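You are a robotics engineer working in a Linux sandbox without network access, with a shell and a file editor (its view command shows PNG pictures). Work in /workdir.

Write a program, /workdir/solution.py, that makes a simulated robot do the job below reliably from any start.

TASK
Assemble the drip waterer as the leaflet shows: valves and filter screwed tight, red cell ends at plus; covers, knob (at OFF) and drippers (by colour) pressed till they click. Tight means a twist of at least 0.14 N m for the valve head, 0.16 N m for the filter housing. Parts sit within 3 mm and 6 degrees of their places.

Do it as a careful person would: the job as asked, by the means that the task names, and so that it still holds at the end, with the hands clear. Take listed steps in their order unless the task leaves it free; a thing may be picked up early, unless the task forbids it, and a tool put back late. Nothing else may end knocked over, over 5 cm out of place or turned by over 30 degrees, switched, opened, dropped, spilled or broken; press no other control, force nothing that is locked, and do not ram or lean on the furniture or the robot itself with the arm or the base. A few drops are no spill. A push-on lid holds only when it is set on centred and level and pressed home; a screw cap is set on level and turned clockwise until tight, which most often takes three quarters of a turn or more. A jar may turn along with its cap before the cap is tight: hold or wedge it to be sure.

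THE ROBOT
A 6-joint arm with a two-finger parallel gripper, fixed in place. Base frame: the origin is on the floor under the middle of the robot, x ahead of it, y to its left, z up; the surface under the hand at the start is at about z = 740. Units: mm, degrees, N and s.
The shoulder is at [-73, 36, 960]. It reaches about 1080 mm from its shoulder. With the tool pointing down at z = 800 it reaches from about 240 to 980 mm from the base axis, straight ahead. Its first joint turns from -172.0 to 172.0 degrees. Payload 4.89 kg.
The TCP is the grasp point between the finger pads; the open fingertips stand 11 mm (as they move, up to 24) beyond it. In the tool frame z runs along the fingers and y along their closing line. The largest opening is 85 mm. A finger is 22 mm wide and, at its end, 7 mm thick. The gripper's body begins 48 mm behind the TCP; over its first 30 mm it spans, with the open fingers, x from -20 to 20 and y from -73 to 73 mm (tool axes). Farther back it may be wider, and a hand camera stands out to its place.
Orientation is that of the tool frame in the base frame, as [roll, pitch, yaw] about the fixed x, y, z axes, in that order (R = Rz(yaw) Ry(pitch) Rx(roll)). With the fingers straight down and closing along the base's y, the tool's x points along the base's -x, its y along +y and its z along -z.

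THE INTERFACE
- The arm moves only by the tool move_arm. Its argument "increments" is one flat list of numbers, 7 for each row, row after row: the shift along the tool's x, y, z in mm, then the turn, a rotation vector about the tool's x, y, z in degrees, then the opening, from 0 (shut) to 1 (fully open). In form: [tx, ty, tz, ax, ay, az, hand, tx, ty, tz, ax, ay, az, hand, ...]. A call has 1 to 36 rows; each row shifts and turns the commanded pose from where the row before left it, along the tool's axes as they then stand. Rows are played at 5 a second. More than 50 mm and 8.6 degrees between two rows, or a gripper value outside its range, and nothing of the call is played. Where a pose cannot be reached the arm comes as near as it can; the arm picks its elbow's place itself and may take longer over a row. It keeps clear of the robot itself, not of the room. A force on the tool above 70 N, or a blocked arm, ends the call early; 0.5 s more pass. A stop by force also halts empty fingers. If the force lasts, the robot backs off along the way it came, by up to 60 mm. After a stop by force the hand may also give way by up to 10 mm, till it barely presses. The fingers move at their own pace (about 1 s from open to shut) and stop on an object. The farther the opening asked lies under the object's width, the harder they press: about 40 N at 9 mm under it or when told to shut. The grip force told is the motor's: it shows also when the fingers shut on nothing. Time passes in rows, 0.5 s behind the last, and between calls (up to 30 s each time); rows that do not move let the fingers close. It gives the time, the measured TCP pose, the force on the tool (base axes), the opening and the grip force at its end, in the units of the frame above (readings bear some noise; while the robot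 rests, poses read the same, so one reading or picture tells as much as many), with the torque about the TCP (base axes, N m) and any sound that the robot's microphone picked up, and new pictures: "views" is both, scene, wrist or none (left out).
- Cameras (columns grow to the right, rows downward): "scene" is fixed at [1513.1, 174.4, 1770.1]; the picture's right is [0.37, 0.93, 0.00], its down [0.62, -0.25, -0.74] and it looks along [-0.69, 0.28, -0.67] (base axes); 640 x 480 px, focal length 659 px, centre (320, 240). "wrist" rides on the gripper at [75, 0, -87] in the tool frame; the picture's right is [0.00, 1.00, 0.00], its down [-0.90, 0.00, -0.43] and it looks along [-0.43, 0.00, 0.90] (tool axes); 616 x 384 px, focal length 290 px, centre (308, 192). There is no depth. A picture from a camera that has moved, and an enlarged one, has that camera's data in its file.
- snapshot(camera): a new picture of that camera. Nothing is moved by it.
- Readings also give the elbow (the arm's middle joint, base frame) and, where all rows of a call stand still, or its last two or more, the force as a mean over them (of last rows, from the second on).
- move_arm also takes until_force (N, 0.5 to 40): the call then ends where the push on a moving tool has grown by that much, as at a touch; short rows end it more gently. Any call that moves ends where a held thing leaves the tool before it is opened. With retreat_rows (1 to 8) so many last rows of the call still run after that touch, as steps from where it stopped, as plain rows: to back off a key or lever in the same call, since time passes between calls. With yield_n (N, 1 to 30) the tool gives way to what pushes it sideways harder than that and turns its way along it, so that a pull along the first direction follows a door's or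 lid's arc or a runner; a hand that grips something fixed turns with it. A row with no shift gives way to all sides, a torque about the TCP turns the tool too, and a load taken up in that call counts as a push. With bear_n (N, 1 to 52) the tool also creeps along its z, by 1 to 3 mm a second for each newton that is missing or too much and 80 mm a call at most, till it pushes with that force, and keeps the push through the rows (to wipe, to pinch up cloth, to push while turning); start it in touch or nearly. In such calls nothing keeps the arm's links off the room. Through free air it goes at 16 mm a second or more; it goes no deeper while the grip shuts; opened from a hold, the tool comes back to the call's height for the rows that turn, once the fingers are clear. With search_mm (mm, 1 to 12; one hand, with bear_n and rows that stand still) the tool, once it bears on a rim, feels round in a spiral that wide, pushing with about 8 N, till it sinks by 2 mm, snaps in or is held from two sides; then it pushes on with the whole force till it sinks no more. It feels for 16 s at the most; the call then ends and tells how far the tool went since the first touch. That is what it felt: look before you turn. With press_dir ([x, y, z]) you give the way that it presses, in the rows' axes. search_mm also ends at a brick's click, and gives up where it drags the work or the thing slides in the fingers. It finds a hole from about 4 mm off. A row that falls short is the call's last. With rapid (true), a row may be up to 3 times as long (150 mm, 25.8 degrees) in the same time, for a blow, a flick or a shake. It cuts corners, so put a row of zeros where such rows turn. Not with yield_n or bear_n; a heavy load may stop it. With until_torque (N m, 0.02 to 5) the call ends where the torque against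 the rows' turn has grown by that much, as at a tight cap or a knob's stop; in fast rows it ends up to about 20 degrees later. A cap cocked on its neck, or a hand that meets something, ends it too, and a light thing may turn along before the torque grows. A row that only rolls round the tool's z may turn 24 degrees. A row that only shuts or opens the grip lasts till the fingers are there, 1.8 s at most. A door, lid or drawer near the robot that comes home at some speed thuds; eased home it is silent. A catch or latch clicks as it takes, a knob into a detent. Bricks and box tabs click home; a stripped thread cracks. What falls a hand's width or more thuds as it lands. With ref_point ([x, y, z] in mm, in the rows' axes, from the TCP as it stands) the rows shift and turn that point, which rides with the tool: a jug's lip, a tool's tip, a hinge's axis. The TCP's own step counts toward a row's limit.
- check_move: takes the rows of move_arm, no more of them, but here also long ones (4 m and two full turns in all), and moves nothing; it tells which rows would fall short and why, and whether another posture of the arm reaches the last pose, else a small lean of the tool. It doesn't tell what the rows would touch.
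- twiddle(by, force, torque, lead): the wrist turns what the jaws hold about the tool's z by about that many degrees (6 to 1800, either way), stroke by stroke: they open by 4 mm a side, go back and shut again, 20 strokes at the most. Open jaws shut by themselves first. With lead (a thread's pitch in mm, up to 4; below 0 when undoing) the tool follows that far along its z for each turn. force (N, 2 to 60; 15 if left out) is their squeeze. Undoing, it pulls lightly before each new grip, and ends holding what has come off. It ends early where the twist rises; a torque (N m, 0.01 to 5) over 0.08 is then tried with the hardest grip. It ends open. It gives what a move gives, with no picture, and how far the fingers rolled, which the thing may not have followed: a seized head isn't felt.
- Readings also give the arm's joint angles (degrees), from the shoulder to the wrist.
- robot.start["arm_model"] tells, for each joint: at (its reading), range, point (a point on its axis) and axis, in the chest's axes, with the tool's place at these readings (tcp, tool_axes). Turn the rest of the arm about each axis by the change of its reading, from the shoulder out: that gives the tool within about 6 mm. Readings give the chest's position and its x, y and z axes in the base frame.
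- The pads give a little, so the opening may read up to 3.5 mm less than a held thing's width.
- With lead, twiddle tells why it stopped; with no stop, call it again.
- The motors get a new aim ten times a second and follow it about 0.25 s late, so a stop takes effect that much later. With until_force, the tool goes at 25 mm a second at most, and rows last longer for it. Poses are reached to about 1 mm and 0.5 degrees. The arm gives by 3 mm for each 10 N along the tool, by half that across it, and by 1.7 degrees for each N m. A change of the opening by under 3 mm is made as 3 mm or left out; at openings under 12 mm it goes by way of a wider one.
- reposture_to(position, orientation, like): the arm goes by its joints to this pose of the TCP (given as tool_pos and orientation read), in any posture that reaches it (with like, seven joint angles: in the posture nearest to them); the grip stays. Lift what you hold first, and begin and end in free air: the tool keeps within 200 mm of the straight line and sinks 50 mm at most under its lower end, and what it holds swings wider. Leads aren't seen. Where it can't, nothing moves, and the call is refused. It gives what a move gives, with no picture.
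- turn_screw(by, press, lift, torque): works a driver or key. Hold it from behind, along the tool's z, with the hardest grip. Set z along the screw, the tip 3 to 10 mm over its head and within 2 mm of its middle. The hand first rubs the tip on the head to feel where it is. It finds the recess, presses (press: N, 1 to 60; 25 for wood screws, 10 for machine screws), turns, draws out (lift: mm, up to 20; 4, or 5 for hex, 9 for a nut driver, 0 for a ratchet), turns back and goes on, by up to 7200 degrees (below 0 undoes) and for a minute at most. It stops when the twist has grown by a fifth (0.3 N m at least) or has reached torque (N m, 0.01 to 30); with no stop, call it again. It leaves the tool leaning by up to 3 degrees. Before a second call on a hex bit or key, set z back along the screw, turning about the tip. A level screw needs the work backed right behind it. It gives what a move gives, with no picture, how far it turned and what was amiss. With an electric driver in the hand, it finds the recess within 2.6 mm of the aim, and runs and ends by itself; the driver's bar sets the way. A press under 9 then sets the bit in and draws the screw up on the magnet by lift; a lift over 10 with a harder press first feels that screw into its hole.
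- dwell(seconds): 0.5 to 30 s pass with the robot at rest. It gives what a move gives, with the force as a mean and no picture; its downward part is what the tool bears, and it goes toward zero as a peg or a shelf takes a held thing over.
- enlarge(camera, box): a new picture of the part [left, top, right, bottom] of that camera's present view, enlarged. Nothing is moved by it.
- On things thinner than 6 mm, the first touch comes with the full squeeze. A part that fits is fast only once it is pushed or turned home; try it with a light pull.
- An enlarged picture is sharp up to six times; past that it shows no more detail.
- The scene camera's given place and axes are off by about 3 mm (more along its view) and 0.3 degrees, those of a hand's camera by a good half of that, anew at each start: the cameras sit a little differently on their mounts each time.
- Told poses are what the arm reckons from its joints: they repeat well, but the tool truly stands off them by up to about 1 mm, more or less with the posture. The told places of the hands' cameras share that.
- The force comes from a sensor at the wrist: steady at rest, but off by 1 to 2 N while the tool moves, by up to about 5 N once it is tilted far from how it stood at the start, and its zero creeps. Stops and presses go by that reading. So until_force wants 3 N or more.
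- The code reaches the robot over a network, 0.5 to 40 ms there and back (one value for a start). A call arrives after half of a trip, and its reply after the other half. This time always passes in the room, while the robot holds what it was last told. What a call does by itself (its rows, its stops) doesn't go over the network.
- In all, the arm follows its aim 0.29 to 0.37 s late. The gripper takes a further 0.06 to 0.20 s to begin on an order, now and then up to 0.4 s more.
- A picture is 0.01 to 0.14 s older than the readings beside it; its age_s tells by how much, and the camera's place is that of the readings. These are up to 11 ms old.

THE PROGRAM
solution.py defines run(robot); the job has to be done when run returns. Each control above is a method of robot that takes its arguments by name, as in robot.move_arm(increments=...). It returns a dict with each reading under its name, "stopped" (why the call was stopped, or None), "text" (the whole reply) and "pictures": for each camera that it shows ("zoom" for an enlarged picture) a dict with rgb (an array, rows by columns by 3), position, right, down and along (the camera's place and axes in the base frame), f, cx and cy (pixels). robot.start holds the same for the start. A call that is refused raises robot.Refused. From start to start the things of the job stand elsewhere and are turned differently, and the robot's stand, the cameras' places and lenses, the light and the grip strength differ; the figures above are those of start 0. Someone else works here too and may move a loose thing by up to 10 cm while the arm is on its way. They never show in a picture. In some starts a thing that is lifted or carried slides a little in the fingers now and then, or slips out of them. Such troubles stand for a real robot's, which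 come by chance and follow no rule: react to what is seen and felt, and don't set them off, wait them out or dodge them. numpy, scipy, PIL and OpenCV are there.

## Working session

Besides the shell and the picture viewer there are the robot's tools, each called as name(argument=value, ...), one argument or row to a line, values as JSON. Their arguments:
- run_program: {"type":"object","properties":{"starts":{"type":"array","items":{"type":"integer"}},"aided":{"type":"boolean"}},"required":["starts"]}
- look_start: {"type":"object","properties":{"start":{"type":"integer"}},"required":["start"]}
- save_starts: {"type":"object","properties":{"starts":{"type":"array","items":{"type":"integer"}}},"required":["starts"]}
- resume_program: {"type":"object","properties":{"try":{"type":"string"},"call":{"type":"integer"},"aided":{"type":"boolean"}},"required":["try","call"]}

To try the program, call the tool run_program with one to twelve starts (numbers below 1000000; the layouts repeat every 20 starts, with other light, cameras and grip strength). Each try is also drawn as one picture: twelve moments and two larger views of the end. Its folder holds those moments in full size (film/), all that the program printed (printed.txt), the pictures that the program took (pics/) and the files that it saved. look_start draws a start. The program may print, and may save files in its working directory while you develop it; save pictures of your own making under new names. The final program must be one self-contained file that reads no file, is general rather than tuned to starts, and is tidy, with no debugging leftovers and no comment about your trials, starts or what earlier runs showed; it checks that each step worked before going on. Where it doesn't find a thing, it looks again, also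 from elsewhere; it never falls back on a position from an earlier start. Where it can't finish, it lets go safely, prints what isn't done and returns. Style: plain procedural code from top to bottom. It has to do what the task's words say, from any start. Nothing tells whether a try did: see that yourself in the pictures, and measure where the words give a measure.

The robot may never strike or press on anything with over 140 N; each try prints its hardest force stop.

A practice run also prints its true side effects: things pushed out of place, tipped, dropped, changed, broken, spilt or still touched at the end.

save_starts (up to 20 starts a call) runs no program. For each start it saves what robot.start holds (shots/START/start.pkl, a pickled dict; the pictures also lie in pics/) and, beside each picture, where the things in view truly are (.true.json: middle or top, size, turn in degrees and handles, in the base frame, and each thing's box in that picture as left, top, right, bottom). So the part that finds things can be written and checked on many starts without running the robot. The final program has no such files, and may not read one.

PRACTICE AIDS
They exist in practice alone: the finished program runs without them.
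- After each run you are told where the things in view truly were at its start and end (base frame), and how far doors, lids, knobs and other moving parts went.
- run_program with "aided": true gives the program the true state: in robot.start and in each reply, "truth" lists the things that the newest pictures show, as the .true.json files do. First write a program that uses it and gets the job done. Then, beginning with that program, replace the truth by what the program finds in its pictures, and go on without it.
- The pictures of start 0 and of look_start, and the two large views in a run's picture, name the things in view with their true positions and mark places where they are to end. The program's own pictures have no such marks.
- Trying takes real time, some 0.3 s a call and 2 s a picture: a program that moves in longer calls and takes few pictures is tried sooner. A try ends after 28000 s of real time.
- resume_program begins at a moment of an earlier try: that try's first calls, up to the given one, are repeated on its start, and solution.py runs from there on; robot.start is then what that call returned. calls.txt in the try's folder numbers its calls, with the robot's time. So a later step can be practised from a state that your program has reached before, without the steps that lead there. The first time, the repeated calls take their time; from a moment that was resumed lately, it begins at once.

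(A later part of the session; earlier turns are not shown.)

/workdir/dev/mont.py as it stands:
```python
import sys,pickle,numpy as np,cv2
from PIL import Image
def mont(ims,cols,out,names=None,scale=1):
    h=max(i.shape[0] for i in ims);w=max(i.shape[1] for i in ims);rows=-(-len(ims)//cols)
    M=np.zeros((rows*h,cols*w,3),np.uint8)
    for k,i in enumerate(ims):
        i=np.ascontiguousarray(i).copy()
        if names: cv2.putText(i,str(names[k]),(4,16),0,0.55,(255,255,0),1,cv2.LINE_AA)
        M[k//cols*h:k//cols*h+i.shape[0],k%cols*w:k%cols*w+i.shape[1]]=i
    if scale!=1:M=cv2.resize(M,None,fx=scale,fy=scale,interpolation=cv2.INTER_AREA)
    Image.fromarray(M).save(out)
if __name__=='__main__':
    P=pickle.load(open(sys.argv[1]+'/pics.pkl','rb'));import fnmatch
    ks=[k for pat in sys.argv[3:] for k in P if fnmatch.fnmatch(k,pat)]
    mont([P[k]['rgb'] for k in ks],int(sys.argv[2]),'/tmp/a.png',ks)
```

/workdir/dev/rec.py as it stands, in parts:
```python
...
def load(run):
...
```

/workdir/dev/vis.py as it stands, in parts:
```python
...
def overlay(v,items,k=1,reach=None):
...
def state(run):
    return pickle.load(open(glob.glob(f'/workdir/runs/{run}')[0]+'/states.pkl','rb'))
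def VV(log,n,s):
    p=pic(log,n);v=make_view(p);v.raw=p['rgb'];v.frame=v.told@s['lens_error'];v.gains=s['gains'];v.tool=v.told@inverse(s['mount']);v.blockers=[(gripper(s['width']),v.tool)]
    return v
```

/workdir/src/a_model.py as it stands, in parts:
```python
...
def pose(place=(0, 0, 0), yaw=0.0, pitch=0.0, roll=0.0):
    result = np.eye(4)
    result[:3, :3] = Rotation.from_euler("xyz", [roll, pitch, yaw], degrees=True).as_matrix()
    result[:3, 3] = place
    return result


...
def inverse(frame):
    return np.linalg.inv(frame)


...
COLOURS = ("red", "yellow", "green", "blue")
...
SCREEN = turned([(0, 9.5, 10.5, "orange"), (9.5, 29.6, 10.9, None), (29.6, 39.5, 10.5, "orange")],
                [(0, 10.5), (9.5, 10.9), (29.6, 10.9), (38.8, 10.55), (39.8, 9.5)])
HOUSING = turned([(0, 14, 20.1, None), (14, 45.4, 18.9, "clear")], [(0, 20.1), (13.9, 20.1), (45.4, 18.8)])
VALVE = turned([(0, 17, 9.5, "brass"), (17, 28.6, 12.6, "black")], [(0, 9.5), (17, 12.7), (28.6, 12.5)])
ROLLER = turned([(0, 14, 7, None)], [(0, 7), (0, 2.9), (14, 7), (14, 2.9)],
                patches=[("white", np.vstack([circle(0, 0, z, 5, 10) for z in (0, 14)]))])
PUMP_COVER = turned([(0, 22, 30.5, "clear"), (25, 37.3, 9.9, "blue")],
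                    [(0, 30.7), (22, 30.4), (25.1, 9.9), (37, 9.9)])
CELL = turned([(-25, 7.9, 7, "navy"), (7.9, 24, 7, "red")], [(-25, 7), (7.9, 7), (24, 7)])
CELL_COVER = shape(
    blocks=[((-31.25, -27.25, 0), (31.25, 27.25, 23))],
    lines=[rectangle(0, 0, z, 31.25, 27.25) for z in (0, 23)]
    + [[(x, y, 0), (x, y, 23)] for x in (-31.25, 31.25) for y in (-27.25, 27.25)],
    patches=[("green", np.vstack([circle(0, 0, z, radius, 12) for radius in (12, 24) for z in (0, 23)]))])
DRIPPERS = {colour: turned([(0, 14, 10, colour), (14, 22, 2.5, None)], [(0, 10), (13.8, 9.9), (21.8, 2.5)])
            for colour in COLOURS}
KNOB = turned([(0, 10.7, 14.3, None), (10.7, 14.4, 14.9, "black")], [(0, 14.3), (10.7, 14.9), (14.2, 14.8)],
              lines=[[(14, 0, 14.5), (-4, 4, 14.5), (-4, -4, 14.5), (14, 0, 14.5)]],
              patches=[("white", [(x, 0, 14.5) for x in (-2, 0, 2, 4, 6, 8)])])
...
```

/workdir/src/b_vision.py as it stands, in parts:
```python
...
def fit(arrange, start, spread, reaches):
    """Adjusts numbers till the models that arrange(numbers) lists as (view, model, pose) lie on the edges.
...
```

View /tmp/a.png

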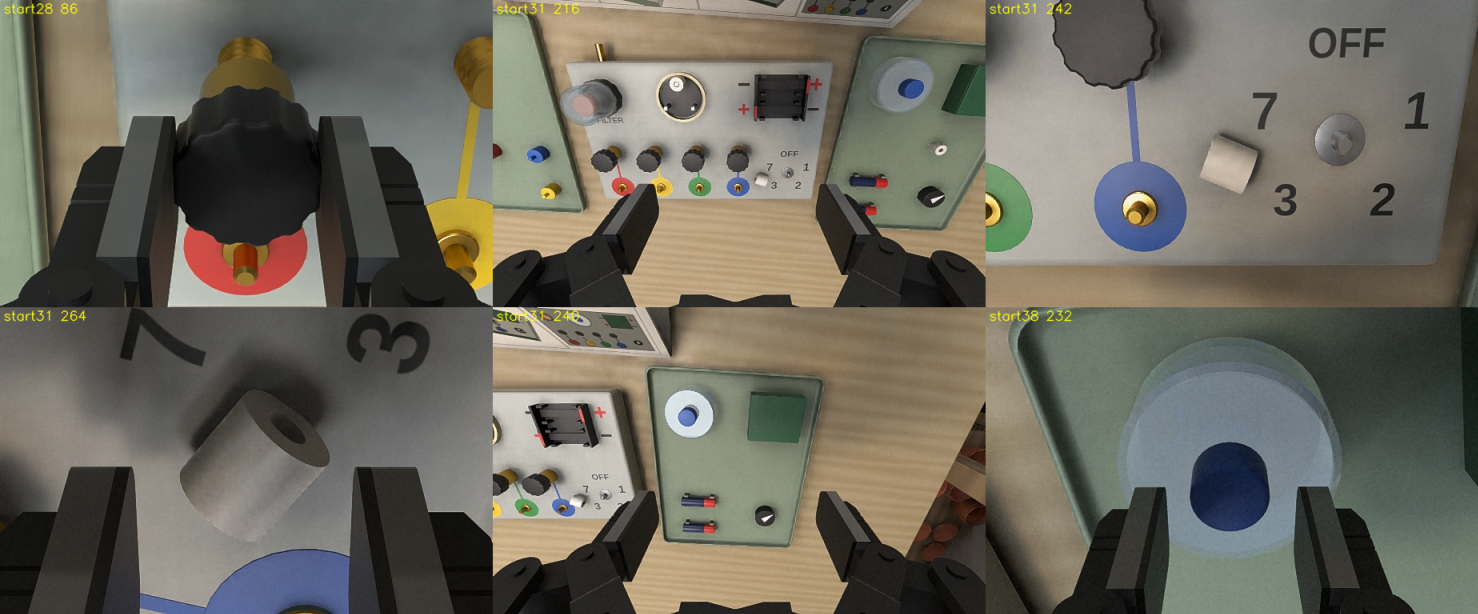

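```bash
cd /workdir && cat > /tmp/t3.py <<'E'
exec(open('/workdir/dev/vis.py').read())
M={'filter screen':SCREEN,'filter housing':HOUSING,'valve head':VALVE,'pump roller':ROLLER,'pump cover':PUMP_COVER,'cell':CELL,'cell cover':CELL_COVER,'knob':KNOB,**{c+' dripper':DRIPPERS[c] for c in COLOURS}}
ims=[];names=[]
for run,n in (('019_start28',86),('019_start28',369),('019_start37',129),('019_start30',60),('019_start30',435),('019_start31',104)):
    st,log,_=load(run);S=state(run);s=S[n,'in hand'];v=VV(log,n,s);m=M[s['name']];held=s['held'];pv=pose((0,0,18))
    sit=lambda x: pv@pose(x[:3],0,x[3])@inverse(pv)@held
    res=[]
    for dx in (-6,-3,0,3,6):
        for p in (-16,-8,0,8,16):
            for dz in (-3,0,3,6):
                x,sup=fit(lambda x:[(v,m,v.tool@sit(x))],[dx,0,dz,p],[3,.3,3,8],[3,2,1.2,.8,.6]);res.append((sup[0],x))
    res.sort(key=lambda r:-r[0]);print(run,n,s['name'],[(round(a,2),b.round(1).tolist()) for a,b in res[:1]+res[3:4]+res[8:9]])
    ims.append(overlay(v,[(m,v.tool@sit(res[0][1]))],1));names.append(run[4:]+' %d'%n)
    print('   touch',[S[k]['args'][0].round(1) for k in S if k[1] in('touch','felt') and n<k[0]<n+8])
mont(ims,3,'/tmp/a.png',names,0.9)
E
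python3 /tmp/t3.py | sed 's/np.float64//g'
```

```text
019_start28 86 valve head [((0.92), [-1.0, -0.1, 6.1, 1.8]), ((0.88), [-0.4, -0.1, 5.3, 1.1]), ((0.83), [-0.2, -0.1, 5.2, 0.7])]
   touch [(14.8), (8.6)]
019_start28 369 cell cover [((0.98), [0.7, -0.1, 6.1, -1.7]), ((0.98), [0.8, -0.1, 5.9, -1.6]), ((0.98), [0.8, -0.1, 6.0, -1.6])]
   touch [(6.6)]
019_start37 129 valve head [((0.82), [3.8, 0.0, -0.9, -27.1]), ((0.81), [-0.6, -0.1, 3.9, 2.2]), ((0.79), [-0.0, -0.1, 3.4, 0.8])]
   touch [(6.9)]
019_start30 60 filter housing [((0.73), [-1.5, -0.4, -0.5, -15.2]), ((0.68), [-1.5, -0.5, -0.4, -14.7]), ((0.65), [-5.1, -0.1, 3.3, -11.2])]
   touch [(5.4)]
019_start30 435 blue dripper [((0.91), [-2.6, -0.4, 3.4, 5.0]), ((0.89), [-1.5, -0.5, 1.9, 5.2]), ((0.88), [-1.0, -0.5, 1.2, 4.6])]
   touch [(8.3), (1.6)]
019_start31 104 valve head [((0.94), [-0.8, -0.3, 3.2, 1.7]), ((0.92), [-0.8, -0.3, 3.3, 1.6]), ((0.88), [-0.7, -0.3, 2.9, 2.0])]
   touch [(6.1)]
```

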